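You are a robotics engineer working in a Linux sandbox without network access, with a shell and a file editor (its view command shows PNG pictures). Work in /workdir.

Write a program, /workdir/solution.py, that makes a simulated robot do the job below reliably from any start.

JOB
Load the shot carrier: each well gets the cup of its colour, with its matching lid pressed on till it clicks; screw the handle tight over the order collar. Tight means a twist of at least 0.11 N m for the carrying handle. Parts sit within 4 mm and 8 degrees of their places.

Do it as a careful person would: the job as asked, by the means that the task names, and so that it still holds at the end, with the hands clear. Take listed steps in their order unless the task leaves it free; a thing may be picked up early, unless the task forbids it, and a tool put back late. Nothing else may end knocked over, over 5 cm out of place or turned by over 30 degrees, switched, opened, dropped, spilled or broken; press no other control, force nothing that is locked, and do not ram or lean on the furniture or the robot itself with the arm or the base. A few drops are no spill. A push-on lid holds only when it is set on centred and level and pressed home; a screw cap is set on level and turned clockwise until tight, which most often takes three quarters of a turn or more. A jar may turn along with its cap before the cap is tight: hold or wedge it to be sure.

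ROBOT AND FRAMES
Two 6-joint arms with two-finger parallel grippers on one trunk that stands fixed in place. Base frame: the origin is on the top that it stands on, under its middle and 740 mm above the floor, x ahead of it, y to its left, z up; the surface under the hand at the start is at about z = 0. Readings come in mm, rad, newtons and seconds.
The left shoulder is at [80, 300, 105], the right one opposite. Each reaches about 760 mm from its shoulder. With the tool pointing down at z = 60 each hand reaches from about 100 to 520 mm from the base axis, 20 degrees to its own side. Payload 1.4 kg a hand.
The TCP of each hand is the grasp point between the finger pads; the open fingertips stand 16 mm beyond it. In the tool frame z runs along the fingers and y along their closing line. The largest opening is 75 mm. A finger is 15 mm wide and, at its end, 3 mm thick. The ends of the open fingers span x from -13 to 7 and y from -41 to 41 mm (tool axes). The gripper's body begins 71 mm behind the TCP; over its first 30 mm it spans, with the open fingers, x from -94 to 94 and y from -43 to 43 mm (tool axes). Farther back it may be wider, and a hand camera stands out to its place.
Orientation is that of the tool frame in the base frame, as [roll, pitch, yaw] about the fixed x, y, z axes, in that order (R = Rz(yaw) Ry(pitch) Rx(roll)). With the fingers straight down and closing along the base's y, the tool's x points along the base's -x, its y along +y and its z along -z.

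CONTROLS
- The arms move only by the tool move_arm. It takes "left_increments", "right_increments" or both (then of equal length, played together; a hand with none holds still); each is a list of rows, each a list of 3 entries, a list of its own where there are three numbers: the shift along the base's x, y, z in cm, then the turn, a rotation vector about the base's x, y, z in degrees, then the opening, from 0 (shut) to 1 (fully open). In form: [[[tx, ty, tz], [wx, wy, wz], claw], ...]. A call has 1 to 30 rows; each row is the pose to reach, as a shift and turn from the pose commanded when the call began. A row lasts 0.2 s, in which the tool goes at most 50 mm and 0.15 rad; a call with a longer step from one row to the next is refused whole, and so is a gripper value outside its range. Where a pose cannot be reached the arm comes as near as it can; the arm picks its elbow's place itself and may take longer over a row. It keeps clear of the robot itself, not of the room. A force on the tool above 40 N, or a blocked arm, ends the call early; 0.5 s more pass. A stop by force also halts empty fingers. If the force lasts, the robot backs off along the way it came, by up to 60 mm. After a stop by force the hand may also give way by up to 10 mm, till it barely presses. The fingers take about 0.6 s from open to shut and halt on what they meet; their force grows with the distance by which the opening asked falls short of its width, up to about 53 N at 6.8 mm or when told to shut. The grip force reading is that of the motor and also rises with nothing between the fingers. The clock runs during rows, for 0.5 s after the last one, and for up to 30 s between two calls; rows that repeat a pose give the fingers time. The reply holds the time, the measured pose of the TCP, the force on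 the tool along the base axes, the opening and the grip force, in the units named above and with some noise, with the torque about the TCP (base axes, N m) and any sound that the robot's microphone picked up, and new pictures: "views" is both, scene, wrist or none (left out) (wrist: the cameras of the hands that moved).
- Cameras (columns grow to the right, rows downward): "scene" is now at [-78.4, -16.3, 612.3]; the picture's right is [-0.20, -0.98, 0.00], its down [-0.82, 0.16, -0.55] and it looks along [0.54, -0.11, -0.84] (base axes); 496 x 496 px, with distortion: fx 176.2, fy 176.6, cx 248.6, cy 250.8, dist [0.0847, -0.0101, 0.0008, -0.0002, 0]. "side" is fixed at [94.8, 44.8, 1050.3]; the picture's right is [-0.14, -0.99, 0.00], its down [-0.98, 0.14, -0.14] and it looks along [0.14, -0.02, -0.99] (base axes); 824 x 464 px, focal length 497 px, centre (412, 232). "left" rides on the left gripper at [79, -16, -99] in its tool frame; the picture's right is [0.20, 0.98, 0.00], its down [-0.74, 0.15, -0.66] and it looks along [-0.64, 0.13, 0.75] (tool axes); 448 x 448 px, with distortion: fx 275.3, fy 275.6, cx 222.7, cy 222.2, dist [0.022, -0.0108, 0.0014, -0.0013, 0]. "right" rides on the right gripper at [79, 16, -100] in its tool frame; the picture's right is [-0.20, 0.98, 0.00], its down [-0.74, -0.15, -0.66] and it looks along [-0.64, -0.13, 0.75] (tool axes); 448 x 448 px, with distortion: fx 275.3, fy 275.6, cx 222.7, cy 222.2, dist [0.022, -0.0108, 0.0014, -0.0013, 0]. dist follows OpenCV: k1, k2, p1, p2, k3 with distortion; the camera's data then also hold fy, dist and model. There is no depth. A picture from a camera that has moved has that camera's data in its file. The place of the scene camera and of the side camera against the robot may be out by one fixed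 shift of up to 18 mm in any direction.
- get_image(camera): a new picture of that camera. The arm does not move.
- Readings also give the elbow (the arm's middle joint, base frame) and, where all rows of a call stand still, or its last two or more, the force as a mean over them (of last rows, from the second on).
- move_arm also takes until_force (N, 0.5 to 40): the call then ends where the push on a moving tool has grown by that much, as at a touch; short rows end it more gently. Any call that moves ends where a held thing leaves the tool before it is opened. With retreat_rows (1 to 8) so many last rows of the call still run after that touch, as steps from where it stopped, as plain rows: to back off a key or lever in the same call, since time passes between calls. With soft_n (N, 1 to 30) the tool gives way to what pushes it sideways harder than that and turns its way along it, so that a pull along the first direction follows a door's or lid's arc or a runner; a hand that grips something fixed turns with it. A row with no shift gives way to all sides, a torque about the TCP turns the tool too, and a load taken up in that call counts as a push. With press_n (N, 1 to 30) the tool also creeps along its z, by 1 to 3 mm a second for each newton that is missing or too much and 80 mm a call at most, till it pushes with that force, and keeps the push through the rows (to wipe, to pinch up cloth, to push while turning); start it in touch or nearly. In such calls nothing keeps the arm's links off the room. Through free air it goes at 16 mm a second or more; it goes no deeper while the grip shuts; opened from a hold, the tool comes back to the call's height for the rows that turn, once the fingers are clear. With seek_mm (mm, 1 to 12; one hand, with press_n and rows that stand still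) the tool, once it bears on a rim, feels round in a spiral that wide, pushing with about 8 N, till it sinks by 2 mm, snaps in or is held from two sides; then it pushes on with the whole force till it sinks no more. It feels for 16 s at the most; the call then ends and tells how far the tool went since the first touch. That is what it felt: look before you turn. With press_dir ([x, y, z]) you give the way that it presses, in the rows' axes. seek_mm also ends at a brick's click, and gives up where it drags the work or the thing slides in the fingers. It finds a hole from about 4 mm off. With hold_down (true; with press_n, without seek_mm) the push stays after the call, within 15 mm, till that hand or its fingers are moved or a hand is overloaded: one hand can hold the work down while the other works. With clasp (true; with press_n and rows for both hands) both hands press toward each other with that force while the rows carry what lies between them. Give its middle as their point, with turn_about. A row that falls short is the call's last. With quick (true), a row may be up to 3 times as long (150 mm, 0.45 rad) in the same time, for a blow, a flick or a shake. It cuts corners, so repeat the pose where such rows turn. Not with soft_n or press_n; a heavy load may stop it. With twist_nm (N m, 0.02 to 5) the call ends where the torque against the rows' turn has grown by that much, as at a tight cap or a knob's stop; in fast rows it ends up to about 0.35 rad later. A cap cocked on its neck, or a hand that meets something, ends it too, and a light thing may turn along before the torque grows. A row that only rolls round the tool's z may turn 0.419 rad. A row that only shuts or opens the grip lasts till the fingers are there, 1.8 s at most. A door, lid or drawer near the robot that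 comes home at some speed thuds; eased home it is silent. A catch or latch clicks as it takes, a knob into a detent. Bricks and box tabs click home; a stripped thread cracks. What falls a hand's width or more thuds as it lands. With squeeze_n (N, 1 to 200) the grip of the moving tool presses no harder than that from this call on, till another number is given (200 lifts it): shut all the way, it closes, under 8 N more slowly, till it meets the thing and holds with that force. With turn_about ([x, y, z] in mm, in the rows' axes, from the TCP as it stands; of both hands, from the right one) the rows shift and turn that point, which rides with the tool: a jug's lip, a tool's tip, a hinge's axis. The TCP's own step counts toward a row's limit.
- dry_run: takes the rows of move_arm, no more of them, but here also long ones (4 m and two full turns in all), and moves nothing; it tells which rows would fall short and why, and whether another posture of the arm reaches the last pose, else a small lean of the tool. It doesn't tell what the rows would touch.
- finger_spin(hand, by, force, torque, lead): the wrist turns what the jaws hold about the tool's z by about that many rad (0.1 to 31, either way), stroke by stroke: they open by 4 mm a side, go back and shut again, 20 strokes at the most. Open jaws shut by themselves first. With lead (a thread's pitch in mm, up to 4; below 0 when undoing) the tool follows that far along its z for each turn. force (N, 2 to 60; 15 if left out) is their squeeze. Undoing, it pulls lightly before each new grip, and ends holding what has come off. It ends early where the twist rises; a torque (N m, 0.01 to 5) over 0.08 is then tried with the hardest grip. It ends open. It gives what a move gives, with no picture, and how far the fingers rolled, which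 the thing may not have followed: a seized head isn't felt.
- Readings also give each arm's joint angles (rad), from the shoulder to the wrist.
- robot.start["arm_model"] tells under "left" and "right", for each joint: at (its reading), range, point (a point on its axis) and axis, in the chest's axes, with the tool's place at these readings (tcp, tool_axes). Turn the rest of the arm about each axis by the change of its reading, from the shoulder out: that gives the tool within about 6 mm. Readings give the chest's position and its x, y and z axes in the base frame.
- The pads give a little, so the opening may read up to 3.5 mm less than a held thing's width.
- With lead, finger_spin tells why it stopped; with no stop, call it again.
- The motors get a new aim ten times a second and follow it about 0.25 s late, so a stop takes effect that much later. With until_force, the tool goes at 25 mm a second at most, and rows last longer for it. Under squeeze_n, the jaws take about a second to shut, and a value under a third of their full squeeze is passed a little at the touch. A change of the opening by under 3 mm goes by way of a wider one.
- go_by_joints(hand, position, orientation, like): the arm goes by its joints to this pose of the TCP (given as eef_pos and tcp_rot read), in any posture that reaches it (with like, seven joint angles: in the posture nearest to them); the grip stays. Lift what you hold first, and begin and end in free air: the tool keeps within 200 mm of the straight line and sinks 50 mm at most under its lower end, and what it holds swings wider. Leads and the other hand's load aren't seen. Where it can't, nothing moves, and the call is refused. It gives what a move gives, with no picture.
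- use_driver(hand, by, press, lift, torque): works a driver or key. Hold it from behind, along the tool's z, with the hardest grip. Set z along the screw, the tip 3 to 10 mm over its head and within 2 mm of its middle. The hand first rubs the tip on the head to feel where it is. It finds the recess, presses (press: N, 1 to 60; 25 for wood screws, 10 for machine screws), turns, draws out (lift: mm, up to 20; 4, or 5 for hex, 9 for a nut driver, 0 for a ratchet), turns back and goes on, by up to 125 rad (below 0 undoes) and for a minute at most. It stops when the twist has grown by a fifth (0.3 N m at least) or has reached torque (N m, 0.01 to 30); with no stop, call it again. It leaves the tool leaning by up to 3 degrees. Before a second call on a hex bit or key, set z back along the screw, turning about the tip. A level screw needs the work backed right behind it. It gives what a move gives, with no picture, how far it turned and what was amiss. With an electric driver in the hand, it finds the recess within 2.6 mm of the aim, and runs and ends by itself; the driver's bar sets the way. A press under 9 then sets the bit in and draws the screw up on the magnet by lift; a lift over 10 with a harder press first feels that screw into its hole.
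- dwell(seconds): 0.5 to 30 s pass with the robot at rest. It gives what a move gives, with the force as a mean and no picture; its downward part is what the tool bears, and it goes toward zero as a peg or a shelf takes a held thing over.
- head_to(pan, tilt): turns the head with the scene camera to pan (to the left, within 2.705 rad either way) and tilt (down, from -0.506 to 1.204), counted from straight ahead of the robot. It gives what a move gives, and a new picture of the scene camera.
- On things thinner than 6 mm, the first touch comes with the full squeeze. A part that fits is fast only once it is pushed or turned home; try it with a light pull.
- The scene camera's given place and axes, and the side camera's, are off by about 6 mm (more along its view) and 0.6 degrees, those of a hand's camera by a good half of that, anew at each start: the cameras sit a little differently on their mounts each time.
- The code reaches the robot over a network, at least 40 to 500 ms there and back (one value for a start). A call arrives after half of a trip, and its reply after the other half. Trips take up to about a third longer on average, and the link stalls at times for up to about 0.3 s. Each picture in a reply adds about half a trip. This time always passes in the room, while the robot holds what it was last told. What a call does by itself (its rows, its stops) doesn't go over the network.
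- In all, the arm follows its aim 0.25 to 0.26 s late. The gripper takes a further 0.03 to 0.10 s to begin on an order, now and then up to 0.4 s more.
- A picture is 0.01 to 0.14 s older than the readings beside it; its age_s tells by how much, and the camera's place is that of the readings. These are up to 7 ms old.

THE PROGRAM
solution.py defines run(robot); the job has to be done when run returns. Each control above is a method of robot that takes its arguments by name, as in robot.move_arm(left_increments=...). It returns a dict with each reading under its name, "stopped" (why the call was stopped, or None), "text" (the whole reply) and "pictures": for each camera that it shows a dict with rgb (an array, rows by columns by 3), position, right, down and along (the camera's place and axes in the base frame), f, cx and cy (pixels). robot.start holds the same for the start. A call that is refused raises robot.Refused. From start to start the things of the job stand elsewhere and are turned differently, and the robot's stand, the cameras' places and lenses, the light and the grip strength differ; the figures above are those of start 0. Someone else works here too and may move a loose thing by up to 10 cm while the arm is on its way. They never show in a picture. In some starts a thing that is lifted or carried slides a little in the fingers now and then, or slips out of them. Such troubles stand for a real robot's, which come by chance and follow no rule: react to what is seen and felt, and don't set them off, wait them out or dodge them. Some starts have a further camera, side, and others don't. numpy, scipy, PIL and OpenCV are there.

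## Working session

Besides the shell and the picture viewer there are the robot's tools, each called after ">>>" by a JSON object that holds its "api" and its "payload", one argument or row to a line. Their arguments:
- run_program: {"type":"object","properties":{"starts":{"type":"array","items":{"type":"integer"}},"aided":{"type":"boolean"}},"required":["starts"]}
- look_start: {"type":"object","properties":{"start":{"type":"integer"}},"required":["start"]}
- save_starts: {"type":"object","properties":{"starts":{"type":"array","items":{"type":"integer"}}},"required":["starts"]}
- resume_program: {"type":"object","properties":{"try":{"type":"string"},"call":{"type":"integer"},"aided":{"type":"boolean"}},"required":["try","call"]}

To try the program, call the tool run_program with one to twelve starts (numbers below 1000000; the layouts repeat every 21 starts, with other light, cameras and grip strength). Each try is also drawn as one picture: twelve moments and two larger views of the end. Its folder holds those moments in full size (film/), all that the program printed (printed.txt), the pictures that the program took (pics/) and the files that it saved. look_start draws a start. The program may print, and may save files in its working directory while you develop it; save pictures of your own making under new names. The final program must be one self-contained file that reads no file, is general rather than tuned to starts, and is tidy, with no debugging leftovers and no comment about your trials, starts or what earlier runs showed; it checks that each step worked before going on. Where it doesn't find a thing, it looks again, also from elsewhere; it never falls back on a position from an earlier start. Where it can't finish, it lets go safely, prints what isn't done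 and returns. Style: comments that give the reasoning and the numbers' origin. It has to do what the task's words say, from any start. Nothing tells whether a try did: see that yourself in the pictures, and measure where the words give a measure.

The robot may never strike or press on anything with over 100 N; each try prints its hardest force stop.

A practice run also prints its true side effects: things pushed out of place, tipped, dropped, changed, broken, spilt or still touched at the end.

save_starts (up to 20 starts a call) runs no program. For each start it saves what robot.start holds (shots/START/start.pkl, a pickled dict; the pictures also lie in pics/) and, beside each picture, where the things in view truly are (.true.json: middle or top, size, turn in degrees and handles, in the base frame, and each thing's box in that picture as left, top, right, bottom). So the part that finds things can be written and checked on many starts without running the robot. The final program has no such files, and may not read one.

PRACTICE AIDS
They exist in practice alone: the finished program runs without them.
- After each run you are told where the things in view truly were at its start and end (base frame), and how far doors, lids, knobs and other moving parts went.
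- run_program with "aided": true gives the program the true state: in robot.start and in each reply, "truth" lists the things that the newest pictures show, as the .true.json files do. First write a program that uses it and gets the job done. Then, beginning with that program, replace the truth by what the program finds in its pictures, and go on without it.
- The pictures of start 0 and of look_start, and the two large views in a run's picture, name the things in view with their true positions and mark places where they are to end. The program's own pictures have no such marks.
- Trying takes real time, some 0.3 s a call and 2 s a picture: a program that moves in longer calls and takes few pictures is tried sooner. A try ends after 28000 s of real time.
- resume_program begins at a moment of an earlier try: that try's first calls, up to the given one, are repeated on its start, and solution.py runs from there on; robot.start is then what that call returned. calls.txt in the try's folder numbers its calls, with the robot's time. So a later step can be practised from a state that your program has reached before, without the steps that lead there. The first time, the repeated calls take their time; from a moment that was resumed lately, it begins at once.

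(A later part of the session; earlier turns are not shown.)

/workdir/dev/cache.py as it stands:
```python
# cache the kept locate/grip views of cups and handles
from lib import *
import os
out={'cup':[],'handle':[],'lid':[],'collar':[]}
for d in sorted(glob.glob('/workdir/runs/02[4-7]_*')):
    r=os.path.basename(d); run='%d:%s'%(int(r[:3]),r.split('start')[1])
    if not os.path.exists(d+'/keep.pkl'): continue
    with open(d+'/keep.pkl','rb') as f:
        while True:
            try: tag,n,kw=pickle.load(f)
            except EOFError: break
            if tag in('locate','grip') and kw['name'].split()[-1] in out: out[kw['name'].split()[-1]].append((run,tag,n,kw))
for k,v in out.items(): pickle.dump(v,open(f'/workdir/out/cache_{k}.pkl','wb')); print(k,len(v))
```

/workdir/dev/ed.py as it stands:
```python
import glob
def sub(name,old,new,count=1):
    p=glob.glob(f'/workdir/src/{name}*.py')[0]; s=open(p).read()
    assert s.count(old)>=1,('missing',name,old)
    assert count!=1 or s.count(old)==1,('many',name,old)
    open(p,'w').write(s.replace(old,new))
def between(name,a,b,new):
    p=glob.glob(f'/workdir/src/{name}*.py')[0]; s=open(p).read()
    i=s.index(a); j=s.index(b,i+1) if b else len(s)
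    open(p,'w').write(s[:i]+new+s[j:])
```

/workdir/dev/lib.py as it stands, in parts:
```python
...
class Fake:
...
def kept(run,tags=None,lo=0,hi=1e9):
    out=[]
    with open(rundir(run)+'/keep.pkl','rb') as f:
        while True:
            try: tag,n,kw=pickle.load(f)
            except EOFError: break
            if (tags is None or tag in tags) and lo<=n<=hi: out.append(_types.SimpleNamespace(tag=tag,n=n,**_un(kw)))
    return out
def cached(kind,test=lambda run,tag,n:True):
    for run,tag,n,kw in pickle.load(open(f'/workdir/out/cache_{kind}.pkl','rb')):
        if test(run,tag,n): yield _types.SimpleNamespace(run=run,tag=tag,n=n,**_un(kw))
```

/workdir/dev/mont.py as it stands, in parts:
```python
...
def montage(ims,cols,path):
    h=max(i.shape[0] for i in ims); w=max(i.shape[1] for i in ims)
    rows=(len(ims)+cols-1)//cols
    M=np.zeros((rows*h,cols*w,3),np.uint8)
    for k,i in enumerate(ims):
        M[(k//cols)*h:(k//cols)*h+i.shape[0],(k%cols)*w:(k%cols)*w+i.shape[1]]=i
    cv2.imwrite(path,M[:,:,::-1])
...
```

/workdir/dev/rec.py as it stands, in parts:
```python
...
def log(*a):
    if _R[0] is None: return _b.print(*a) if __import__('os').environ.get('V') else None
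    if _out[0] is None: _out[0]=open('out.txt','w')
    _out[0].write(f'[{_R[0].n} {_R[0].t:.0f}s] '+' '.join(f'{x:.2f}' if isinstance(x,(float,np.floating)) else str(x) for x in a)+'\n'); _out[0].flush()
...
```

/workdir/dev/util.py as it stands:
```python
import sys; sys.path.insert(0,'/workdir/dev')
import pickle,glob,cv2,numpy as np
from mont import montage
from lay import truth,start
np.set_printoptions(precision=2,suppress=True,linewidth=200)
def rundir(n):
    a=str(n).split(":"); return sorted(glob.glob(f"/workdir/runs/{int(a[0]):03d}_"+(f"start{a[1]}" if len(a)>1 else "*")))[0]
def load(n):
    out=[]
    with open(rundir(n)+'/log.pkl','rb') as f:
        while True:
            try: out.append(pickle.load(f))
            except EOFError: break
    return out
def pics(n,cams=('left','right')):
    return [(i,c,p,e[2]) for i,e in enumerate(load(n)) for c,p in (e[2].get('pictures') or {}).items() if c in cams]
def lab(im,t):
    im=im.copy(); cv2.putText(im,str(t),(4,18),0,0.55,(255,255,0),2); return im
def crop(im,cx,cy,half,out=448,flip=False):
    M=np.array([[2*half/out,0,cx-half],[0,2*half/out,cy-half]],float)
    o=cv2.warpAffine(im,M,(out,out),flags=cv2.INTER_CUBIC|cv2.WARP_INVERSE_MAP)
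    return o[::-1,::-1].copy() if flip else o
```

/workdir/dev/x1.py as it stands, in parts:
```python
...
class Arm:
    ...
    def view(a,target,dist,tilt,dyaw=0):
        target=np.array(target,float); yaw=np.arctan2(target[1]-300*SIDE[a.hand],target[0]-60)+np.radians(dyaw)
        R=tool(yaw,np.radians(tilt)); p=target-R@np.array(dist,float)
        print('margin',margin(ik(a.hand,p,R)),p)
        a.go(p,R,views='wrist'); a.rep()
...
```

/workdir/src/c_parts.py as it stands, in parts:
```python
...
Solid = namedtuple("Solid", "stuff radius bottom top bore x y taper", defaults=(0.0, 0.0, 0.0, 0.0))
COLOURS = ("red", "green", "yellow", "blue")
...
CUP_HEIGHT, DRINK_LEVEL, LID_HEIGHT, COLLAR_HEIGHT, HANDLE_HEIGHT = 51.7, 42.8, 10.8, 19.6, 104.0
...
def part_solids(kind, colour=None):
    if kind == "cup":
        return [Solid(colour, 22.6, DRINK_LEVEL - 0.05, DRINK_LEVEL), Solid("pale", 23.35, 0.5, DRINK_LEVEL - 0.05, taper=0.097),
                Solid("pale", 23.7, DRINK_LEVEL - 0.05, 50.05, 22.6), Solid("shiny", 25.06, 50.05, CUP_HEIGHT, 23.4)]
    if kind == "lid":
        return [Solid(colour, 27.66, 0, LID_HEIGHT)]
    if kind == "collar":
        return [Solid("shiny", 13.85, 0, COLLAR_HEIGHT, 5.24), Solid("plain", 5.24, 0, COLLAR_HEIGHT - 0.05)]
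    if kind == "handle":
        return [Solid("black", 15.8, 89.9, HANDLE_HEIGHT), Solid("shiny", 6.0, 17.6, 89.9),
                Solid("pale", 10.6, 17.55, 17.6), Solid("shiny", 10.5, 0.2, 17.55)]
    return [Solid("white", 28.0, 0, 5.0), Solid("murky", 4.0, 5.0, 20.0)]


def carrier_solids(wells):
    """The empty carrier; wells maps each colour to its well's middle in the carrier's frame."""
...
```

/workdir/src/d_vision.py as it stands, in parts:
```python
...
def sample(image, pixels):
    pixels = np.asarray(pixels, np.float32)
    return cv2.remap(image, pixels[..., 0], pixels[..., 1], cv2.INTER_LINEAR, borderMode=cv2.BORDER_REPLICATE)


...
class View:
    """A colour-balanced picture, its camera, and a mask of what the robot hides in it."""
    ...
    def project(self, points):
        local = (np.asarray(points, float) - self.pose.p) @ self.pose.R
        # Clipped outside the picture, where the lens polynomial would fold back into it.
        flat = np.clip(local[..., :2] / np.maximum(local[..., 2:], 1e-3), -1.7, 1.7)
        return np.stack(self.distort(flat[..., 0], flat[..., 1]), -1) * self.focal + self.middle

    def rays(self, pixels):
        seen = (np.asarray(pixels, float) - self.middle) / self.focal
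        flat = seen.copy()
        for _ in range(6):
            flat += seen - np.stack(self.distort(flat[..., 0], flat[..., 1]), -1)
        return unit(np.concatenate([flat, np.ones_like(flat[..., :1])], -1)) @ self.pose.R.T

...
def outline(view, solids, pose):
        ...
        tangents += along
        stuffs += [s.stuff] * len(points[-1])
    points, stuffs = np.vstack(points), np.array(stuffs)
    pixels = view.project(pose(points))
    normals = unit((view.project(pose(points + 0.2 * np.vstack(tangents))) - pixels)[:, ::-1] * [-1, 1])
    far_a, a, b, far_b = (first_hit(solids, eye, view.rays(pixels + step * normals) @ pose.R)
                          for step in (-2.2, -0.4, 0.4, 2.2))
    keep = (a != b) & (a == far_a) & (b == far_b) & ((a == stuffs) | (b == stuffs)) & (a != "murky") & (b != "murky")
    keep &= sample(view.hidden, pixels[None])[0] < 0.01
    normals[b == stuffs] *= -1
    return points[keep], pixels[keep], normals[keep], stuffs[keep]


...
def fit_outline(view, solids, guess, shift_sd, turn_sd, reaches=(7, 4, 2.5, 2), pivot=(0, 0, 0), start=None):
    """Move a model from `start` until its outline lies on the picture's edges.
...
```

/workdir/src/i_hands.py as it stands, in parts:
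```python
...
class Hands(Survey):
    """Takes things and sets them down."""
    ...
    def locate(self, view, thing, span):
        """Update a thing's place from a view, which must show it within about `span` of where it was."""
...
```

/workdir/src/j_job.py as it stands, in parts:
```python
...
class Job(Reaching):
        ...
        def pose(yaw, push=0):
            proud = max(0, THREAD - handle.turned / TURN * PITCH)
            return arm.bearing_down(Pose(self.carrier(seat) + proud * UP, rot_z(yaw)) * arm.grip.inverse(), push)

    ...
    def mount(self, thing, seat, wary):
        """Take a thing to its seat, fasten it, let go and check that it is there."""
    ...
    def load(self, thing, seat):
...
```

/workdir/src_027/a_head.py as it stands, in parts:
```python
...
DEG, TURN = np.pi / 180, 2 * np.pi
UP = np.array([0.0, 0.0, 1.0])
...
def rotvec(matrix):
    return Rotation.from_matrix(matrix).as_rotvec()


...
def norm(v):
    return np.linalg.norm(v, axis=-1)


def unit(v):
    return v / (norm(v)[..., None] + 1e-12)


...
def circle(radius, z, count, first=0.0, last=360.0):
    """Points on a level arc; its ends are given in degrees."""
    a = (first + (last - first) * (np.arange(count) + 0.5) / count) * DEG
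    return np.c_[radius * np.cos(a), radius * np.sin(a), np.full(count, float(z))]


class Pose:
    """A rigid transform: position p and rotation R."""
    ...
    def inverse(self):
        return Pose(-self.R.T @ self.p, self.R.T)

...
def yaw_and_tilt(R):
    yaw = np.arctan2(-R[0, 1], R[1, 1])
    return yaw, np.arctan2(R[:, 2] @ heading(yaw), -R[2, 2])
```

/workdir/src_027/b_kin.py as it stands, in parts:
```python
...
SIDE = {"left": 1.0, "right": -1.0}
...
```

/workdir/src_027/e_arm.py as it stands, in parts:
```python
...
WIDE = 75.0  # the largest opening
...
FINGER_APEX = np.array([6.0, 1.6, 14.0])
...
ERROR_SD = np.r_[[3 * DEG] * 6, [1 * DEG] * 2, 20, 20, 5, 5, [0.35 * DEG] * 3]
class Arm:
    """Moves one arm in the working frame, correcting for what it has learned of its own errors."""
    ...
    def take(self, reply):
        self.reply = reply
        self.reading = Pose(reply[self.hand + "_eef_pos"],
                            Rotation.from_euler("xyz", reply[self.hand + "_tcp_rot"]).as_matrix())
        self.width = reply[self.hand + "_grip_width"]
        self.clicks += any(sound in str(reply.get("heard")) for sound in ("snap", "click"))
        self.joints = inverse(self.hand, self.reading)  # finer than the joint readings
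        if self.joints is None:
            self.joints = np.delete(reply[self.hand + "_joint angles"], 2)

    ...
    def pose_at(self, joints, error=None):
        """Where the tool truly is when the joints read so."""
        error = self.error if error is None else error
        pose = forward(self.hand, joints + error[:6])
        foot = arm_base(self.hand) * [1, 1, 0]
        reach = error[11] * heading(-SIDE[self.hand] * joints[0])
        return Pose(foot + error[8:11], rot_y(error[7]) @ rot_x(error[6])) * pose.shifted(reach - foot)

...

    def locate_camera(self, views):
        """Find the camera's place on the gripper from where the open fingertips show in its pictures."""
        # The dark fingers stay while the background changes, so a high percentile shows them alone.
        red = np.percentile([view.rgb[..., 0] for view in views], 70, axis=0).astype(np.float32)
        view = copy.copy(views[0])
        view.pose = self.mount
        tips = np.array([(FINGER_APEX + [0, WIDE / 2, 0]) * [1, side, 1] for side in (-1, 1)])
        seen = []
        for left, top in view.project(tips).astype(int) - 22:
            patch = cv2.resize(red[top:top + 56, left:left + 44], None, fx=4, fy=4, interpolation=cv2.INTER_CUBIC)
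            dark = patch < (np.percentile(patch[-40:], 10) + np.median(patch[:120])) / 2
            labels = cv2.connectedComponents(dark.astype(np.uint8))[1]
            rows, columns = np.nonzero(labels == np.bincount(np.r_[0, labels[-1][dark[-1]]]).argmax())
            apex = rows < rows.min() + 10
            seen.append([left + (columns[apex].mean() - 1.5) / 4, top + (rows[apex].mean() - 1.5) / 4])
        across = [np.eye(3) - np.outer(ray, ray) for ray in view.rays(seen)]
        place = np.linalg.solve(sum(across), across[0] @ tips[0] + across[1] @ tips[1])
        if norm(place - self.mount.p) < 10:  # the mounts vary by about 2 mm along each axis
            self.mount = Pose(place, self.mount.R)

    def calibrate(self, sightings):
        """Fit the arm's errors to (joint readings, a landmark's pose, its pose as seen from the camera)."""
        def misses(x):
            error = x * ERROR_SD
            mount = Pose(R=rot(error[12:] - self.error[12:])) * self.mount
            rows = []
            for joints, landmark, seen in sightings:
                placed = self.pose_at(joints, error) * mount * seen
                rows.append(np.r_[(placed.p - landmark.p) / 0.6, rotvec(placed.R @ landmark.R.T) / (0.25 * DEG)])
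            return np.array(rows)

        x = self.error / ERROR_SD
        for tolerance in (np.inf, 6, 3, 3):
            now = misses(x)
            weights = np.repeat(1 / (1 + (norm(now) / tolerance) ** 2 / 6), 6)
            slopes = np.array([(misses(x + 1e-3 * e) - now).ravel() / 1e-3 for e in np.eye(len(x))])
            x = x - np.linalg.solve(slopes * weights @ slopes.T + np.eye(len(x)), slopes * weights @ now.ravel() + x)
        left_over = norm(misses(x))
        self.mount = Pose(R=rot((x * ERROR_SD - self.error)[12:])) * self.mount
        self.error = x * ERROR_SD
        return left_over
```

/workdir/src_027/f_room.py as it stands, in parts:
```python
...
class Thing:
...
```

View /workdir/out/m.png

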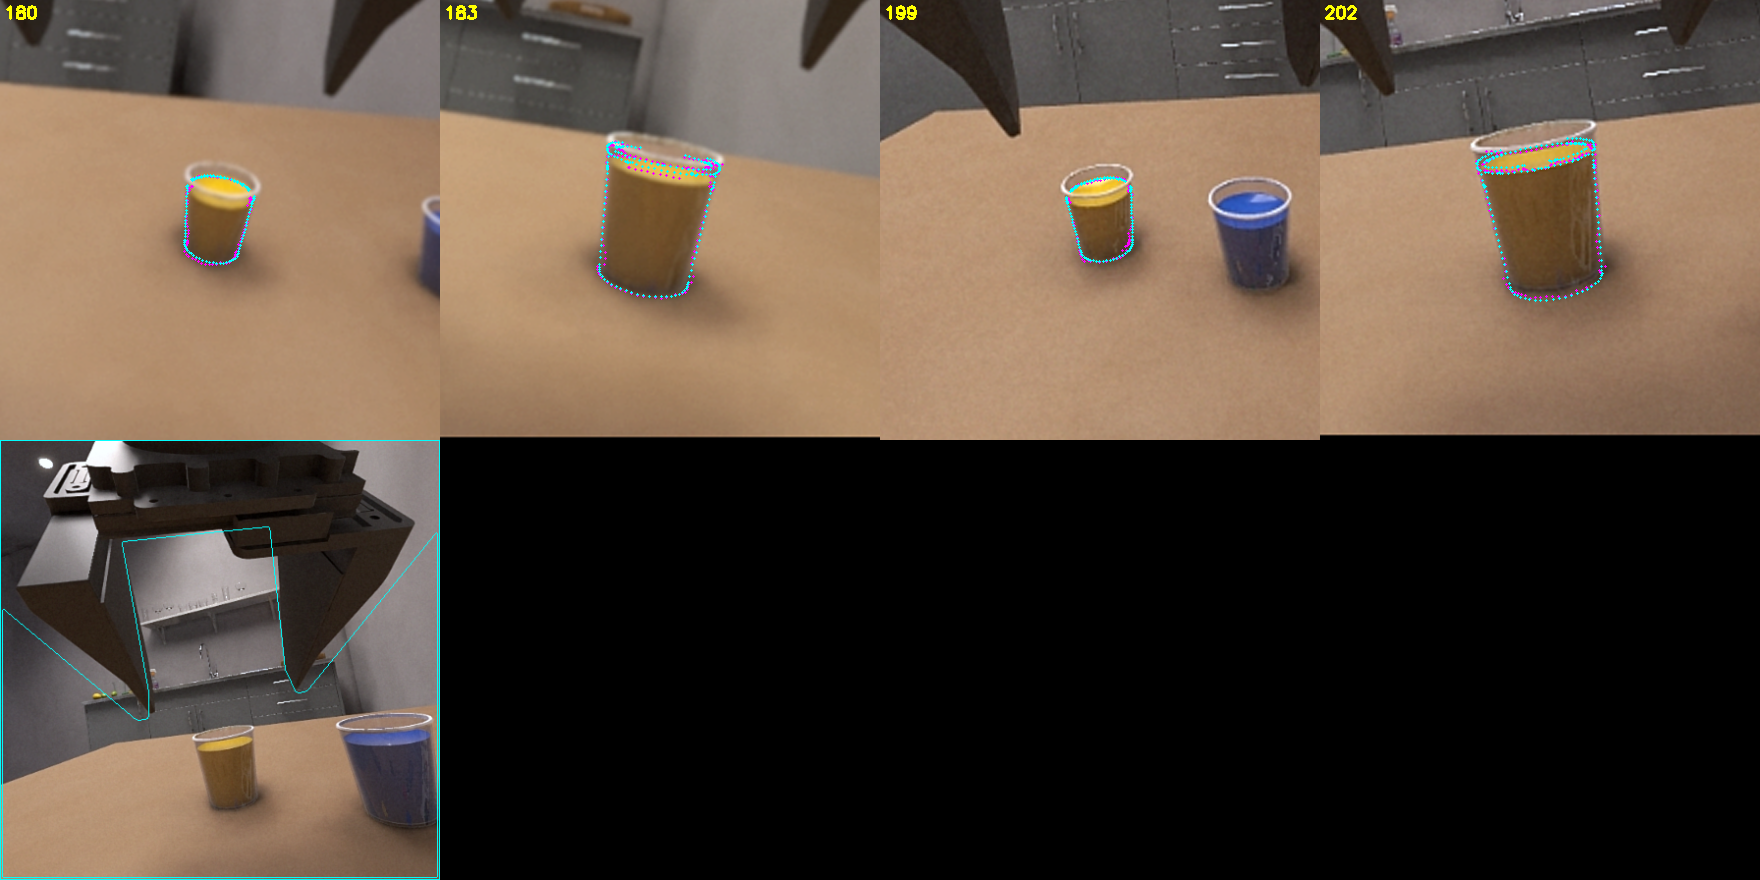

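```bash
cd /workdir/dev; sed -i "s/02\[4-7\]_/02[4-9]_/" cache.py; python3 cache.py; cat > /tmp/e.py <<'E'
from ed import *
sub('d_','''    keep &= sample(view.hidden''','''    keep &= ~np.isin(stuffs, COLOURS) | ((a != "pale") & (b != "pale"))  # a drink's colour goes on down its cup
    keep &= sample(view.hidden''')
E
PYTHONPATH=. python3 /tmp/e.py
cat > t49.py <<'E'
from lib import *
import collections,sys,multiprocessing as mp
def models(c):
    o=part_solids('cup',c); DL=DRINK_LEVEL; top=Solid(c,22.6,DL-.05,DL); rim=o[-1]
    return {'old':[top,Solid("plain", 20.0, 0, DL - 0.05),Solid("plain", 23.2, DL - 0.05, 50.05, 22.6),rim],
     'C':[top,Solid('pale',22.6,.5,DL-.05,taper=.078),rim],
     'D':[top,Solid('pale',22.6,DL-2,DL-.05),Solid('pale',23.15,.5,DL-2,taper=.097),rim],
     'E':[top,Solid('pale',22.6,DL-2,DL-.05),Solid('pale',22.95,.8,DL-2,taper=.097),rim]}
seqs=[]; last=None
for k in cached('cup'):
    if k.tag=='locate' and k.span==15: seqs.append([])
    seqs[-1].append(k)
def one(i):
    ks=seqs[i]; L=[k for k in ks if k.tag=='locate']; G=[k for k in ks if k.tag=='grip'][:3]
    c=ks[0].name.split()[0]; tilt=yaw_and_tilt(G[0].guess.R.T)[1]/DEG if G else 99
    line=f'{ks[0].run:7}{ks[0].n:4} {c[0]}{tilt:3.0f}'; res={}
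    for name,sol in models(c).items():
        t=Thing('cup',c,L[0].guess.p); t.solids=sol; P=[]; S=[]
        for k in L:
            try: S.append(Hands.locate(None,k.view,t,k.span))
            except Failed: S.append(0)
            P.append(t.place.copy())
        d=unit((P[0]-L[0].view.pose.p)*[1,1,0])
        if name=='old': ref=P[-1]
        line+=' | '+' '.join('%.2f%5.1f'%(s,(p-ref)@d) for s,p in zip(S,P))
        if len(L)==3 and len(G)==3 and not(ks[0].run=='27:105' and tilt>35):
            g=G[0].guess; st=g; fs=[]
            for k in G: f=fit_outline(k.view,sol,g,(2,.5,2),np.array([1,3,1])*DEG,pivot=51*UP,start=st); st=f.pose; fs.append(f)
            res[name]=[*S,(P[0]-P[1])@d,(P[2]-P[1])@d,min(f.share for f in fs),*[(g.R.T@(f.pose.p-g.p))[0] for f in fs]]
    return line if tilt>33 and len(L)>1 else None,res
with mp.Pool(2) as p: out=p.map(one,range(len(seqs)),4)
for l,_ in out:
    if l: print(l)
for n in models('red'):
    a=np.array([r[n] for _,r in out if r]); print(n,len(a)); print(np.percentile(a,[0,10,50,90,100],axis=0))
E
time OMP_NUM_THREADS=1 python3 t49.py
```

```text
cup 931
handle 361
lid 882
collar 320
Still running in the background as job /tmp/bash_jobs.1000/8fc20380adf4 (pid 8200).
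```

```bash
cd /workdir; for f in runs/02[5-8]_*/out.txt; do grep calibrated $f | sed "s#^\[[^]]*\]#${f:5:12}#; s/  */ /g"; done | python3 -c "
import sys,re,numpy as np
rows=[]
for l in sys.stdin:
    a,b=re.findall(r'\[([^]]*)\]',l)[:2]; a=np.array(a.split(),float); b=np.array(b.split(),float); rows.append((np.sqrt((a**2).mean()),l.split()[0],l.split()[2],b))
np.set_printoptions(precision=1,suppress=True,linewidth=200)
for r in sorted(rows,key=lambda r:-r[0])[:7]: print('%.1f'%r[0],*r[1:])
print(np.percentile([r[0] for r in rows],[10,50,90]))
for h in ('left','right'): B=np.array([r[3] for r in rows if r[2]==h]); print(h,np.median(B,0),B.std(0))
"
```

```text
4.5 028_start121 right [-0.8  0.   0.5 -0.7 -0.2 -0.9  0.6 -1.  -1.2  0.6 -0.9  3.3 -1.8  4.7 -0.6]
3.9 028_start127 right [-0.2  0.3  0.9  0.4 -0.5  0.1  0.4 -1.9  1.  -1.   1.6  3.6 -1.6  2.6 -1.4]
3.9 025_start33/ right [-0.4  0.2  0.1  1.1  0.2  0.2  0.2 -1.   0.  -0.4 -0.4  0.9 -1.2  2.1 -1. ]
3.4 026_start56/ right [-0.2  0.1  0.7  0.7  0.7  0.2  0.7 -0.7  0.6 -0.1  1.   3.7 -1.9  3.  -0.9]
2.1 027_start113 right [-0.3 -0.  -0.  -0.1 -0.3 -0.1 -0.4  0.1  0.2  0.8  0.1 -0.5  0.9  0.6  0.2]
1.9 026_start39/ right [ 0.1 -0.1  0.   0.4 -0.1  0.2 -0.8  0.1  0.7  0.4 -0.7 -1.2 -0.   0.1 -0. ]
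1.9 027_start116 left [ 0.   0.   0.1  0.   0.3 -0.4  0.3 -0.4  0.1  0.1 -0.2 -0.8  0.6 -0.1 -0.1]
[1.2 1.5 1.9]
left [-0.2  0.1  0.1 -0.  -0.2 -0.   0.6 -0.4  0.4 -0.3  0.2 -0.7  0.6  0.2  0. ] [0.4 0.1 0.2 0.9 0.5 0.6 0.2 0.5 0.8 0.5 0.5 0.3 0.6 0.5 0.2]
right [ 0.1  0.1  0.1 -0.3  0.1  0.2 -0.3 -0.4  0.4 -0.2  0.2 -0.6  0.2  0.1  0. ] [0.4 0.1 0.2 0.7 0.4 0.5 0.3 0.4 0.6 0.6 0.5 1.1 0.8 1.1 0.4]
```

```bash
cat /tmp/bash_jobs.1000/8fc20380adf4/stdout | cut -c1-200; ls /tmp/bash_jobs.1000/8fc20380adf4/; free -m; ps aux --sort=-%mem | head -5 | cut -c1-150
```

```text
cup 931
handle 361
lid 882
collar 320
pid
stderr
stdout
waiter
               total        used        free      shared  buff/cache   available
Mem:            3984        3736         335          13          74         248
Swap:              0           0           0
USER       PID %CPU %MEM    VSZ   RSS TTY      STAT START   TIME COMMAND
root         1  0.4  0.3  66108 13792 ?        S<Ll 11:03   1:56 /process_api --firecracker-init --addr 0.0.0.0:2024 --max-ws-buffer-size 32768 --bloc
```

```bash
kill -- -$(cat /tmp/bash_jobs.1000/8fc20380adf4/pid); sleep 2; cd /workdir/dev
cat >> lib.py <<'E'
def sequences(kind,part=0,parts=1):
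    cur=[]; i=0
    for k in cached(kind):
        if k.tag=='locate' and k.span==15:
            if cur and i%parts==part: yield cur
            cur=[]; i+=1
        cur.append(k)
    if cur and i%parts==part: yield cur
E
python3 - <<'E'
s=open('t49.py').read()
a=s.index('seqs=[]'); b=s.index('def one')
s=s[:a]+s[b:]
s=s.replace('def one(i):\n    ks=seqs[i]; ','def one(ks):\n    ')
s=s.replace("with mp.Pool(2) as p: out=p.map(one,range(len(seqs)),4)","out=[one(ks) for i,ks in enumerate(sequences('cup')) if i%2 or yaw_and_tilt(ks[0].view.pose.R)[1]>0 and -ks[0].view.pose.R[2,2]<0.4]")
open('t49.py','w').write(s)
E
OMP_NUM_THREADS=1 python3 t49.py > /tmp/a.txt 2>&1 &
cat > t56.py <<'E'
from lib import *
ims=[]
for run in ('28:121','28:127','25:33','26:56','28:120','27:106'):
    k=kept(run,['load'],0,100)[0]; L=load(run); st=L[0][2]
    for h in ('right',):
        a0=Arm(Fake(st),h); a=k.job.arms[h]
        print(run,h,a0.mount.p,a.mount.p-a0.mount.p,rotvec(a.mount.R@a0.mount.R.T)/DEG)
        V=[]
        for e in L[1:60]:
            p=(e[2].get('pictures') or {}).get(h)
            if p: V.append(View({**p,'rgb':cv2.imdecode(p['rgb'],1)}))
        red=np.percentile([v.rgb for v in V[:7]],70,axis=0).clip(0,255).astype(np.uint8); v=V[0]; v.pose=a.mount
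        for x,y in v.project([(FINGER_APEX+[0,WIDE/2,0])*[1,s,1] for s in(-1,1)]):
            im=crop(red,x,y,30,250); cv2.circle(im,(125,125),3,(0,255,255),-1); ims.append(lab(im,run))
montage(ims,6,'../out/m.png')
E
python3 t56.py
```

```text
28:121 right [ 79.24  16.23 -99.17] [-2.81 -1.37 -2.39] [-0.62  1.64 -0.21]
28:127 right [ 76.81  15.87 -96.36] [-1.42 -1.64 -1.37] [-0.57  0.92 -0.51]
25:33 right [ 78.89  16.39 -98.98] [-8.41 -1.38  3.87] [-0.43  0.72 -0.36]
26:56 right [ 78.59  16.4  -98.28] [-1.71 -1.56 -1.59] [-0.65  1.04 -0.31]
28:120 right [ 79.38  16.48 -98.96] [-2.04 -1.62 -0.99] [-0.3  -0.02 -0.03]
27:106 right [ 79.07  16.28 -99.01] [ 2.26  0.44 -2.22] [ 0.22 -0.17  0.02]
```

View /workdir/out/m.png

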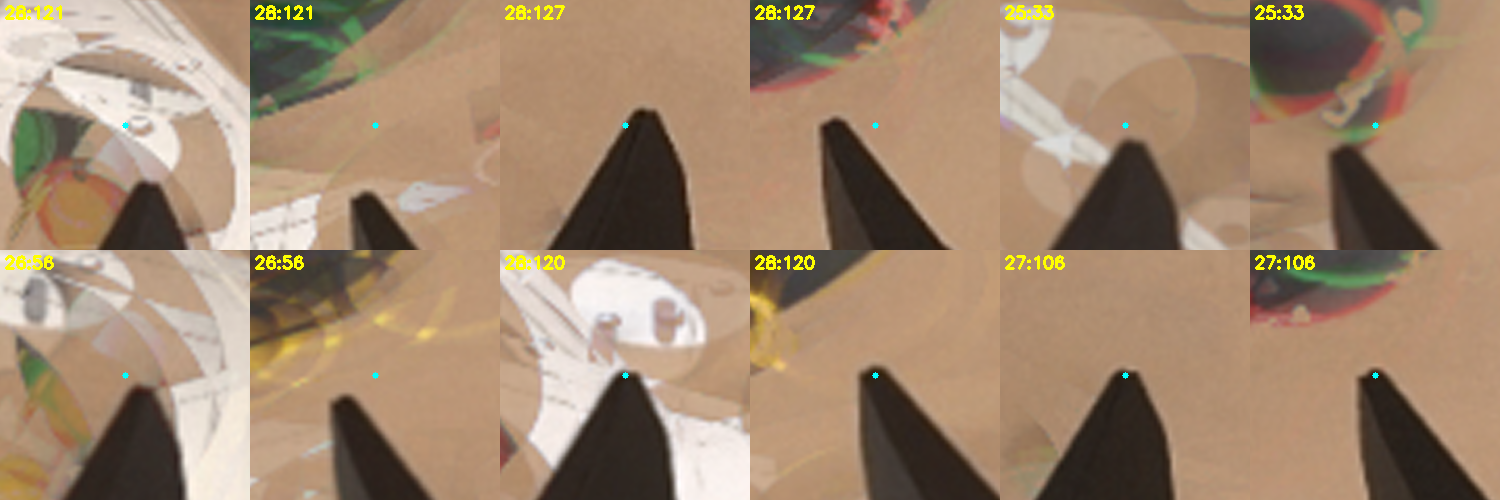

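```bash
cd /workdir/dev; cat > t57.py <<'E'
from lib import *
import lib,inspect,sys
src=open('../src/e_arm.py').read().replace("if norm(place - self.mount.p) < 10:","self.tips=seen; self.tipmiss=[norm(a@(t-place)) for a,t in zip(across,tips)]\n        if True:")
exec(src,lib.__dict__); Arm=lib.Arm
for run in sys.argv[1:]:
    k=kept(run,['load'],0,100)[0]; L=load(run); st=L[0][2]; job=k.job; solids=carrier_solids(job.wells)
    for h in ('right',):
      E=[e for e in L[1:60] if (e[2].get('pictures') or {}).get(h)][:7]
      p=E[0][2]['pictures'][h]; print(run,{k:p[k] for k in ('f','fy','cx','cy','dist')},E[0][2][h+'_grip_width'])
      for scale in (1,0.95):
        a=Arm(Fake(st),h); m0=a.mount; seen=[]; V=[]; S=[]; M=[]
        for e in E:
            a.take(e[2]); p=e[2]['pictures'][h]; v=View({**p,'rgb':cv2.imdecode(p['rgb'],1),'f':p['f']*scale,'fy':p['fy']*scale}); M.append((a.reading.inverse()*v.pose).p)
            v.pose=job.arms[h].pose_at(a.joints)*job.arms[h].mount
            f=fit_outline(v,solids,job.carrier,30,5*DEG,(9,6,4,3,2,2)); S.append(f.share); V.append(v)
            seen.append((a.joints,job.carrier,v.pose.inverse()*f.pose))
        a.locate_camera(V); r1=a.calibrate(seen); a.locate_camera(V); r=a.calibrate(seen)
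        print('  ',scale,'share %.3f'%np.mean(S),'given',np.mean(M,0).round(1),'found',a.mount.p.round(1),np.round(a.tipmiss,1),'rms %.1f'%np.sqrt((r**2).mean()),(a.error/ERROR_SD)[-4:].round(1))
E
OMP_NUM_THREADS=1 python3 t57.py 28:121 28:127 25:33 26:56 28:120 27:106 27:113; cat /tmp/a.txt | cut -c1-200
```

```text
28:121 {'f': 275.3, 'fy': 275.6, 'cx': 222.7, 'cy': 222.2, 'dist': array([ 0.02, -0.01,  0.  , -0.  ,  0.  ])} 75.0
   1 share 0.923 given [ 79.2  16.3 -99.2] found [  88.1   17.8 -100.4] [0. 0.] rms 1.5 [-0.4  0.1  1.9  0.1]
   0.95 share 0.897 given [ 79.2  16.3 -99.2] found [ 84.7  17.5 -94. ] [0.1 0.1] rms 1.8 [-1.4  0.8  0.2  0.3]
28:127 {'f': 275.3, 'fy': 275.6, 'cx': 222.7, 'cy': 222.2, 'dist': array([ 0.02, -0.01,  0.  , -0.  ,  0.  ])} 74.9
   1 share 0.880 given [ 76.8  16.  -96.3] found [  83.3   18.3 -107.1] [0.1 0.1] rms 1.5 [-0.6 -0.1 -0.4 -0.2]
   0.95 share 0.840 given [ 76.8  16.  -96.3] found [  79.5   18.1 -101. ] [0.1 0.1] rms 3.4 [-1.7  0.5 -1.7  0.2]
25:33 {'f': 275.3, 'fy': 275.6, 'cx': 222.7, 'cy': 222.2, 'dist': array([ 0.02, -0.01,  0.  , -0.  ,  0.  ])} 75.0
   1 share 0.912 given [ 79.1  16.3 -99.1] found [ 76.5  18.5 -97.6] [0.3 0.3] rms 2.0 [-0.6  0.1 -0.2  0. ]
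   0.95 share 0.890 given [ 79.1  16.3 -99.1] found [ 73.5  18.1 -91.8] [0.3 0.3] rms 3.5 [-0.6  0.7 -2.1  0.1]
26:56 {'f': 275.3, 'fy': 275.6, 'cx': 222.7, 'cy': 222.2, 'dist': array([ 0.02, -0.01,  0.  , -0.  ,  0.  ])} 74.9
   1 share 0.912 given [ 78.3  16.3 -98.3] found [  85.3   19.  -105.3] [0. 0.] rms 1.4 [-0.7 -0.   0.9  0.1]
   0.95 share 0.871 given [ 78.3  16.3 -98.3] found [ 81.6  18.4 -99.2] [0. 0.] rms 2.4 [-1.7  0.4 -0.4  0.1]
28:120 {'f': 275.3, 'fy': 275.6, 'cx': 222.7, 'cy': 222.2, 'dist': array([ 0.02, -0.01,  0.  , -0.  ,  0.  ])} 75.0
   1 share 0.927 given [ 79.2  16.5 -99.1] found [  77.4   14.7 -100. ] [0.3 0.3] rms 1.6 [-0.8 -0.9 -0.1 -0.1]
   0.95 share 0.890 given [ 79.2  16.5 -99.1] found [ 74.1  14.5 -94.2] [0.4 0.4] rms 2.1 [-2.2 -0.  -1.7 -0.2]
27:106 {'f': 275.3, 'fy': 275.6, 'cx': 222.7, 'cy': 222.2, 'dist': array([ 0.02, -0.01,  0.  , -0.  ,  0.  ])} 75.2
   1 share 0.868 given [ 79.   16.4 -99.2] found [  81.4   16.8 -101.2] [0. 0.] rms 1.6 [-0.6  0.7 -0.5  0.1]
   0.95 share 0.834 given [ 79.   16.4 -99.2] found [ 77.9  16.7 -95.3] [0.1 0.1] rms 3.3 [-1.6  1.6 -2.   0.4]
27:113 {'f': 275.3, 'fy': 275.6, 'cx': 222.7, 'cy': 222.2, 'dist': array([ 0.02, -0.01,  0.  , -0.  ,  0.  ])} 74.9
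   1 share 0.898 given [ 79.2  16.4 -99.2] found [ 80.   18.9 -99.6] [0.1 0.1] rms 2.1 [-0.4  0.9  0.6  0.3]
   0.95 share 0.877 given [ 79.2  16.4 -99.2] found [ 76.8  18.9 -93.5] [0.2 0.2] rms 2.3 [-1.6  2.  -1.3  0.5]
24:1      2 y 99 | 0.95  3.2 0.74  0.0 | 0.91  4.9 0.71  9.5 | 0.93  6.9 0.68 10.1 | 0.90  4.6 0.68  8.2
24:1     21 y 99 | 0.52 -7.9 0.63  0.0 | 0.77  4.6 0.75  7.9 | 0.79  7.3 0.78  8.3 | 0.78  5.6 0.78  7.2
24:1     51 y 40 | 0.84  0.7 0.84  0.9 0.80  0.0 | 0.75  0.9 0.75  1.8 0.77  1.5 | 0.77  0.8 0.72  1.8 0.74  3.2 | 0.73  1.5 0.75  1.7 0.76  2.2
25:22   127 g 40 | 0.91  0.4 0.91  0.3 0.77  0.0 | 0.90  0.5 0.88  0.4 0.82 -0.3 | 0.90  0.6 0.90  0.5 0.79  0.0 | 0.89 -0.1 0.89 -0.1 0.79 -0.7
25:22   148 y 99 | 0.95  1.9 0.89  0.0 | 0.79  3.5 0.79  6.5 | 0.81  5.9 0.76  8.7 | 0.78  4.2 0.82  6.3
25:22   167 y 99 | 0.89  2.8 0.80  0.0 | 0.82  0.5 0.76  2.5 | 0.81  1.8 0.75  2.7 | 0.83  2.7 0.79  1.3
25:40   132 y 35 | 0.91 -4.0 0.96 -3.7 0.88  0.0 | 0.85 -3.0 0.87 -3.3 0.76 -1.7 | 0.83 -3.4 0.86 -3.0 0.75 -1.6 | 0.87 -3.2 0.90 -3.1 0.75 -2.3
26:22   132 g 40 | 0.91  0.5 0.91  0.3 0.82  0.0 | 0.91  0.8 0.89  0.6 0.88 -0.0 | 0.89  0.8 0.91  0.7 0.85  0.0 | 0.91  0.2 0.89  0.1 0.85 -0.6
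26:22   154 y 99 | 1.00  0.5 0.88  0.0 | 0.86  2.1 0.78  8.3 | 0.86  3.2 0.75  9.5 | 0.87  2.9 0.80  7.4
26:22   189 y 99 | 0.88  1.9 0.84  2.7 0.80  0.0 | 0.76  2.3 0.78  2.8 0.68  0.9 | 0.76  2.8 0.76  2.8 0.65  0.5 | 0.79  1.9 0.76  3.6 0.67  1.8
27:106  131 g 40 | 0.88  1.2 0.93  1.1 0.82  0.0 | 0.85  1.8 0.88  1.4 0.85  0.7 | 0.84  1.7 0.89  1.4 0.82  1.2 | 0.83  1.1 0.89  0.8 0.84  0.7
27:106  154 y 99 | 1.00  1.5 0.78  0.0 | 0.88  6.4 0.70  9.4 | 0.87  7.9 0.69 10.4 | 0.88  6.1 0.72  8.4
27:106  173 y 99 | 0.53 -6.1 0.61  0.0 | 0.79  3.6 0.72  7.9 | 0.77  7.8 0.72  9.0 | 0.77  5.9 0.74  7.1
28:127  143 g 40 | 0.79  0.4 0.71  0.2 0.79  0.0 | 0.85  0.4 0.82  0.7 0.83 -0.1 | 0.85  0.5 0.81  0.9 0.84  0.1 | 0.85 -0.2 0.77 -0.2 0.84 -0.6
28:127  180 y 99 | 0.86 -0.8 0.59  0.0 | 0.76  8.5 0.66 11.0 | 0.79 11.9 0.68 14.0 | 0.77  9.8 0.70 12.2
28:127  199 y 99 | 0.95  0.0 0.00  0.0 | 0.86  3.1 0.00  3.1 | 0.86  5.4 0.54 17.0 | 0.86  3.2 0.61  8.4
28:127  223 y 99 | 1.00-13.3 0.60  0.0 | 0.85-12.0 0.60 -7.5 | 0.86 -9.5 0.55  0.6 | 0.86-11.7 0.63 -9.4
28:127  247 y 99 | 1.00-13.7 0.57  0.0 | 0.85-13.7 0.60 -7.7 | 0.83-10.7 0.65 -7.8 | 0.83-12.1 0.67-10.1
28:127  271 y 99 | 1.00-12.6 0.56  0.0 | 0.82-11.0 0.46 -1.2 | 0.81 -8.7 0.00 -8.7 | 0.82-11.0 0.48 -2.7
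old 60
[[ 0.47  0.67  0.68 -0.85 -1.08  0.63 -2.41 -2.54 -2.61]
 [ 0.8   0.82  0.81 -0.42 -0.57  0.75 -1.13 -0.89 -0.83]
 [ 0.89  0.9   0.92 -0.    0.3   0.83  0.24  0.35  0.44]
 [ 0.94  0.94  0.96  0.64  1.13  0.9   1.2   1.33  1.21]
 [ 0.99  0.97  0.99  2.84  3.71  0.92  2.94  3.46  3.67]]
C 60
[[ 0.6   0.64  0.64 -0.95 -5.23  0.61 -1.84 -4.14 -4.81]
 [ 0.75  0.75  0.76 -0.4  -0.79  0.69 -0.7  -1.34 -1.47]
 [ 0.85  0.86  0.85 -0.05 -0.02  0.77  1.21 -0.13 -0.2 ]
 [ 0.9   0.9   0.9   0.35  0.55  0.85  3.13  1.21  0.76]
 [ 0.92  0.95  0.95  1.59  1.62  0.88  3.85  3.07  2.64]]
D 60
[[  0.     0.62   0.69 -11.99  -5.28   0.64  -1.92  -4.05  -4.83]
 [  0.7    0.74   0.78  -0.41  -0.73   0.68  -0.81  -1.3   -1.53]
 [  0.84   0.85   0.88  -0.07  -0.09   0.78   0.86  -0.02  -0.25]
 [  0.9    0.91   0.93   0.55   0.47   0.85   3.12   1.33   0.67]
 [  0.92   0.95   0.95   3.72   1.43   0.87   3.73   3.19   2.65]]
E 60
[[ 0.59  0.65  0.68 -2.66 -5.1   0.62 -2.56 -4.54 -5.64]
 [ 0.73  0.77  0.77 -0.38 -0.82  0.68 -1.36 -2.   -2.18]
 [ 0.85  0.86  0.87 -0.04 -0.1   0.79  0.63 -0.56 -0.89]
 [ 0.9   0.9   0.92  0.63  0.44  0.85  2.59  0.88  0.08]
 [ 0.94  0.94  0.95  2.3   1.04  0.89  3.1   2.62  1.92]]
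```

```bash
cd /workdir/dev; cat > /tmp/e.py <<'E'
from ed import *
sub('c_','''Solid("pale", 23.35, 0.5, DRINK_LEVEL - 0.05, taper=0.097),
                Solid("pale", 23.7, DRINK_LEVEL - 0.05, 50.05, 22.6), Solid("shiny"''','''Solid("pale", 22.6, 0.5, DRINK_LEVEL - 0.05, taper=0.078),
                Solid("shiny"''')
between('e_','''    def locate_camera(''','''    def calibrate(''','''    def locate_camera(self, views):
        """Find the camera's place on the gripper from where the open fingertips show in its pictures."""
        # The dark fingers stay while the background changes, so each pixel's second brightest value shows them alone.
        red = np.sort([view.rgb[..., 0] for view in views], axis=0)[-2]
        view = copy.copy(views[0])
        view.pose = self.mount
        tips = np.array([(FINGER_APEX + [0, WIDE / 2, 0]) * [1, side, 1] for side in (-1, 1)])
        seen = []
        for left, top in view.project(tips).astype(int) - 35:  # 35 pixels are about 17 mm there
            patch = cv2.resize(red[top:top + 85, left:left + 70], None, fx=4, fy=4, interpolation=cv2.INTER_CUBIC)
            dark = patch < (np.percentile(patch[-20:], 5) + np.median(patch[:160])) / 2
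            labels = cv2.connectedComponents(dark.astype(np.uint8))[1]
            rows, columns = np.nonzero(labels == np.bincount(np.r_[0, labels[-1][dark[-1]]]).argmax())
            apex = rows < rows.min() + 10
            seen.append([left + (columns[apex].mean() - 1.5) / 4, top + (rows[apex].mean() - 1.5) / 4])
        across = [np.eye(3) - np.outer(ray, ray) for ray in view.rays(seen)]
        place = np.linalg.solve(sum(across), across[0] @ tips[0] + across[1] @ tips[1])
        self.tip_miss = norm(across[0] @ (tips[0] - place))  # DEV
        if norm(place - self.mount.p) < 25 and norm(across[0] @ (tips[0] - place)) < 1:  # both rays meet their tips
            self.mount = Pose(place, self.mount.R)

''')
E
PYTHONPATH=. python3 /tmp/e.py
cat > t57.py <<'E'
from lib import *
import sys,os
ims=[]; rows=[]
for d in sorted(glob.glob('/workdir/runs/02[5-8]_*'))[int(sys.argv[1])::2]:
    r=os.path.basename(d); run='%d:%s'%(int(r[:3]),r.split('start')[1])
    k=kept(run,['survey'],0,130)[0]; job=k.job; solids=carrier_solids(job.wells); L=[]
    with open(d+'/log.pkl','rb') as f:
        for i in range(k.n): L.append(pickle.load(f))
    for h in SIDE:
        E=[e for e in L[1:] if (e[2].get('pictures') or {}).get(h)][-11:]
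        a=Arm(Fake(L[0][2]),h); m0=a.mount; seen=[]; V=[]
        for e in E:
            a.take(e[2]); p=e[2]['pictures'][h]; v=View({**p,'rgb':cv2.imdecode(p['rgb'],1)}); V.append(v)
            v.pose=job.arms[h].pose_at(a.joints)*job.arms[h].mount
            if len(V)<8:
                f=fit_outline(v,solids,job.carrier,30,5*DEG,(9,6,4,3,2,2))
                if f.share>0.6 and f.count>150: seen.append((a.joints,job.carrier,v.pose.inverse()*f.pose))
        a.calibrate(seen); P=[]
        for it in range(3): a.locate_camera(V); r=a.calibrate(seen); P.append(a.mount.p)
        rows.append((np.sqrt((r**2).mean()),run,h,len(V),len(seen),(P[0]-m0.p).round(1),(P[1]-m0.p).round(1),(P[2]-m0.p).round(1),round(a.tip_miss,2),(P[2]-job.arms[h].mount.p).round(1)))
        if h=='right' or rows[-1][0]>1.9:
          red=np.sort([v.rgb for v in V],0)[-2].clip(0,255).astype(np.uint8); v.pose=a.mount
          for x,y in v.project([(FINGER_APEX+[0,WIDE/2,0])*[1,s,1] for s in(-1,1)]):
            im=crop(red,x,y,14,112); cv2.circle(im,(56,56),2,(0,255,255),-1); ims.append(im)
for r in sorted(rows,key=lambda r:-r[0]):
    if r[0]>1.85 or norm(r[7])>5 or r[8]>0.4 or norm(r[9])>1.5: print('%.1f'%r[0],*r[1:])
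print(np.median([r[0] for r in rows]),np.median([r[9] for r in rows],0))
montage(ims,12,'../out/m%s.png'%sys.argv[1])
E
export OMP_NUM_THREADS=1; timeout 500 python3 t57.py 0 > /tmp/a.txt 2>&1 & timeout 500 python3 t57.py 1; wait; cat /tmp/a.txt
```

```text
2.0 25:33 right 11 7 [-1.6  2.5  1.1] [-1.8  2.6  1.2] [-1.8  2.6  1.3] 0.09 [ 6.6  4.  -2.6]
1.9 27:116 left 11 7 [-5.6  3.3  3. ] [-5.6  3.7  3. ] [-5.6  3.8  2.9] 0.04 [ 0.1  0.5 -0.1]
1.9 27:110 left 11 7 [-0.6  0.4 -0.3] [-0.6  0.4 -0.3] [-0.6  0.4 -0.3] 0.11 [-0.1 -0.1 -0. ]
1.8 25:26 left 11 7 [ 4.4 -2.1 -3.1] [ 4.4 -2.5 -2.9] [ 4.4 -2.6 -2.9] 0.03 [-0.2 -0.5  0.2]
1.7 28:124 left 11 7 [ 5.8  2.4 -2.5] [ 6.1  2.5 -2.6] [ 6.   2.5 -2.6] 0.0 [ 0.2  0.1 -0.1]
1.6 28:127 left 11 7 [ 8.7  0.3 -0.3] [ 8.9  0.4 -0.4] [ 9.   0.5 -0.4] 0.2 [ 0.3  0.2 -0. ]
1.6 25:33 left 11 7 [-3.9 -1.1  3.7] [-4.2 -1.4  3.9] [-4.2 -1.4  3.9] 0.12 [-0.2 -0.2  0.2]
1.6 27:114 left 10 7 [-3.7 -0.4  7.4] [-3.8 -0.3  7.4] [-3.8 -0.3  7.4] 0.03 [-0.2  0.1 -0. ]
1.5 25:40 right 11 7 [ 0.5 -1.6  5.1] [ 0.5 -1.8  5. ] [ 0.6 -1.9  5. ] 0.23 [ 0.1 -0.2 -0. ]
1.5 26:33 left 11 7 [-3.9 -1.1  3.8] [-4.1 -1.4  3.9] [-4.1 -1.4  3.9] 0.1 [-0.2 -0.2  0.2]
1.5 28:127 right 10 7 [  6.2   2.2 -10.8] [  6.4   2.5 -10.7] [  6.4   2.5 -10.7] 0.06 [ 7.8  4.1 -9.4]
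1.5 26:56 right 11 7 [ 6.6  2.2 -7.2] [ 6.7  2.6 -7.1] [ 6.7  2.6 -7.1] 0.07 [ 8.4  4.2 -5.5]
1.4 27:112 right 11 7 [ 2.5 -1.5 -6.1] [ 2.7 -1.8 -6.3] [ 2.8 -1.8 -6.3] 0.14 [ 0.3 -0.2 -0.1]
1.4 28:122 left 11 7 [ 5.5  2.  -2.1] [ 5.8  2.3 -2.3] [ 5.8  2.3 -2.3] 0.03 [ 0.4  0.3 -0.2]
1.4 28:120 left 11 7 [-4.2  0.2  7.2] [-4.4  0.3  7.2] [-4.4  0.3  7.2] 0.26 [-0.2  0.2 -0.1]
1.3 25:30 right 11 7 [-3.   2.2  6. ] [-3.2  2.3  6.1] [-3.2  2.3  6.1] 0.08 [-0.3  0.1  0.1]
1.3 27:114 right 11 7 [6.1 0.8 0.2] [6.3 1.  0.2] [6.3 1.  0.2] 0.2 [0.2 0.1 0. ]
1.3 25:45 left 11 7 [-1.9  1.4 -4.8] [-1.9  1.4 -4.8] [-1.9  1.4 -4.8] 0.11 [-0.  0. -0.]
1.3 27:108 left 11 7 [-2.4  3.9  7.9] [-2.4  4.3  7.8] [-2.3  4.3  7.8] 0.18 [ 0.1  0.4 -0.2]
1.2 25:26 right 11 7 [ 5.1 -0.9 -4.2] [ 5.4 -1.  -4.3] [ 5.4 -1.  -4.3] 0.16 [ 0.3 -0.  -0.1]
1.2 25:45 right 11 7 [ 5.4  3.7 -5. ] [ 5.5  4.  -4.8] [ 5.5  4.  -4.8] 0.18 [0.  0.4 0.3]
1.2 28:118 left 11 7 [-5.3  4.1  3.1] [-5.3  4.6  3. ] [-5.3  4.6  2.9] 0.06 [ 0.1  0.5 -0.1]
1.508538812990622 [0.  0.1 0. ]
2.2 26:39 right 11 7 [-0.7  0.6 -0.4] [-0.7  0.6 -0.4] [-0.7  0.6 -0.3] 0.19 [-2.   1.3  3.7]
2.1 27:113 right 11 7 [ 1.1  2.2 -0.6] [ 1.   2.4 -0.5] [ 1.   2.4 -0.5] 0.1 [-0.1  0.2  0.1]
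1.9 27:105 left 11 7 [-2.  -2.5  2.8] [-2.3 -2.9  3.1] [-2.3 -3.   3.1] 0.37 [-0.3 -0.6  0.4]
1.8 25:32 right 11 7 [-3.9 -1.4  4.5] [-4.  -1.7  4.4] [-4.  -1.7  4.4] 0.12 [-0.2 -0.4  0. ]
1.8 25:21 left 11 7 [ 5.1 -1.   0.9] [ 5.1 -1.1  0.9] [ 5.1 -1.1  0.9] 0.23 [ 0.  -0.4  0.1]
1.8 25:23 left 11 7 [ 4.2  1.8 -4.8] [ 4.4  2.  -4.9] [ 4.5  2.1 -4.9] 0.11 [ 0.3  0.2 -0.1]
1.5 27:113 left 11 7 [-1.9  3.   4.9] [-1.8  3.4  4.7] [-1.8  3.4  4.7] 0.04 [ 0.2  0.5 -0.2]
1.5 28:121 right 11 7 [ 8.7  1.1 -1.2] [ 8.9  1.5 -1.2] [ 8.9  1.5 -1.2] 0.0 [11.7  2.9  1.2]
1.4 25:23 right 11 7 [-1.1  1.6  2.6] [-1.2  1.7  2.6] [-1.2  1.7  2.6] 0.41 [-0.1  0.2  0.1]
1.4 25:41 left 11 7 [-6.2 -0.6  4.8] [-6.5 -0.6  4.9] [-6.5 -0.6  4.9] 0.03 [-0.3  0.   0.1]
1.3 27:107 right 11 7 [ 3.3  2.2 -5.5] [ 3.3  2.4 -5.4] [ 3.3  2.4 -5.4] 0.09 [0.1 0.3 0.1]
1.2 25:41 right 11 7 [ 4.1  0.4 -4.8] [ 4.2  0.5 -4.8] [ 4.2  0.5 -4.8] 0.21 [0.2 0.2 0.1]
1.4606280502357845 [0.  0.  0.1]
```

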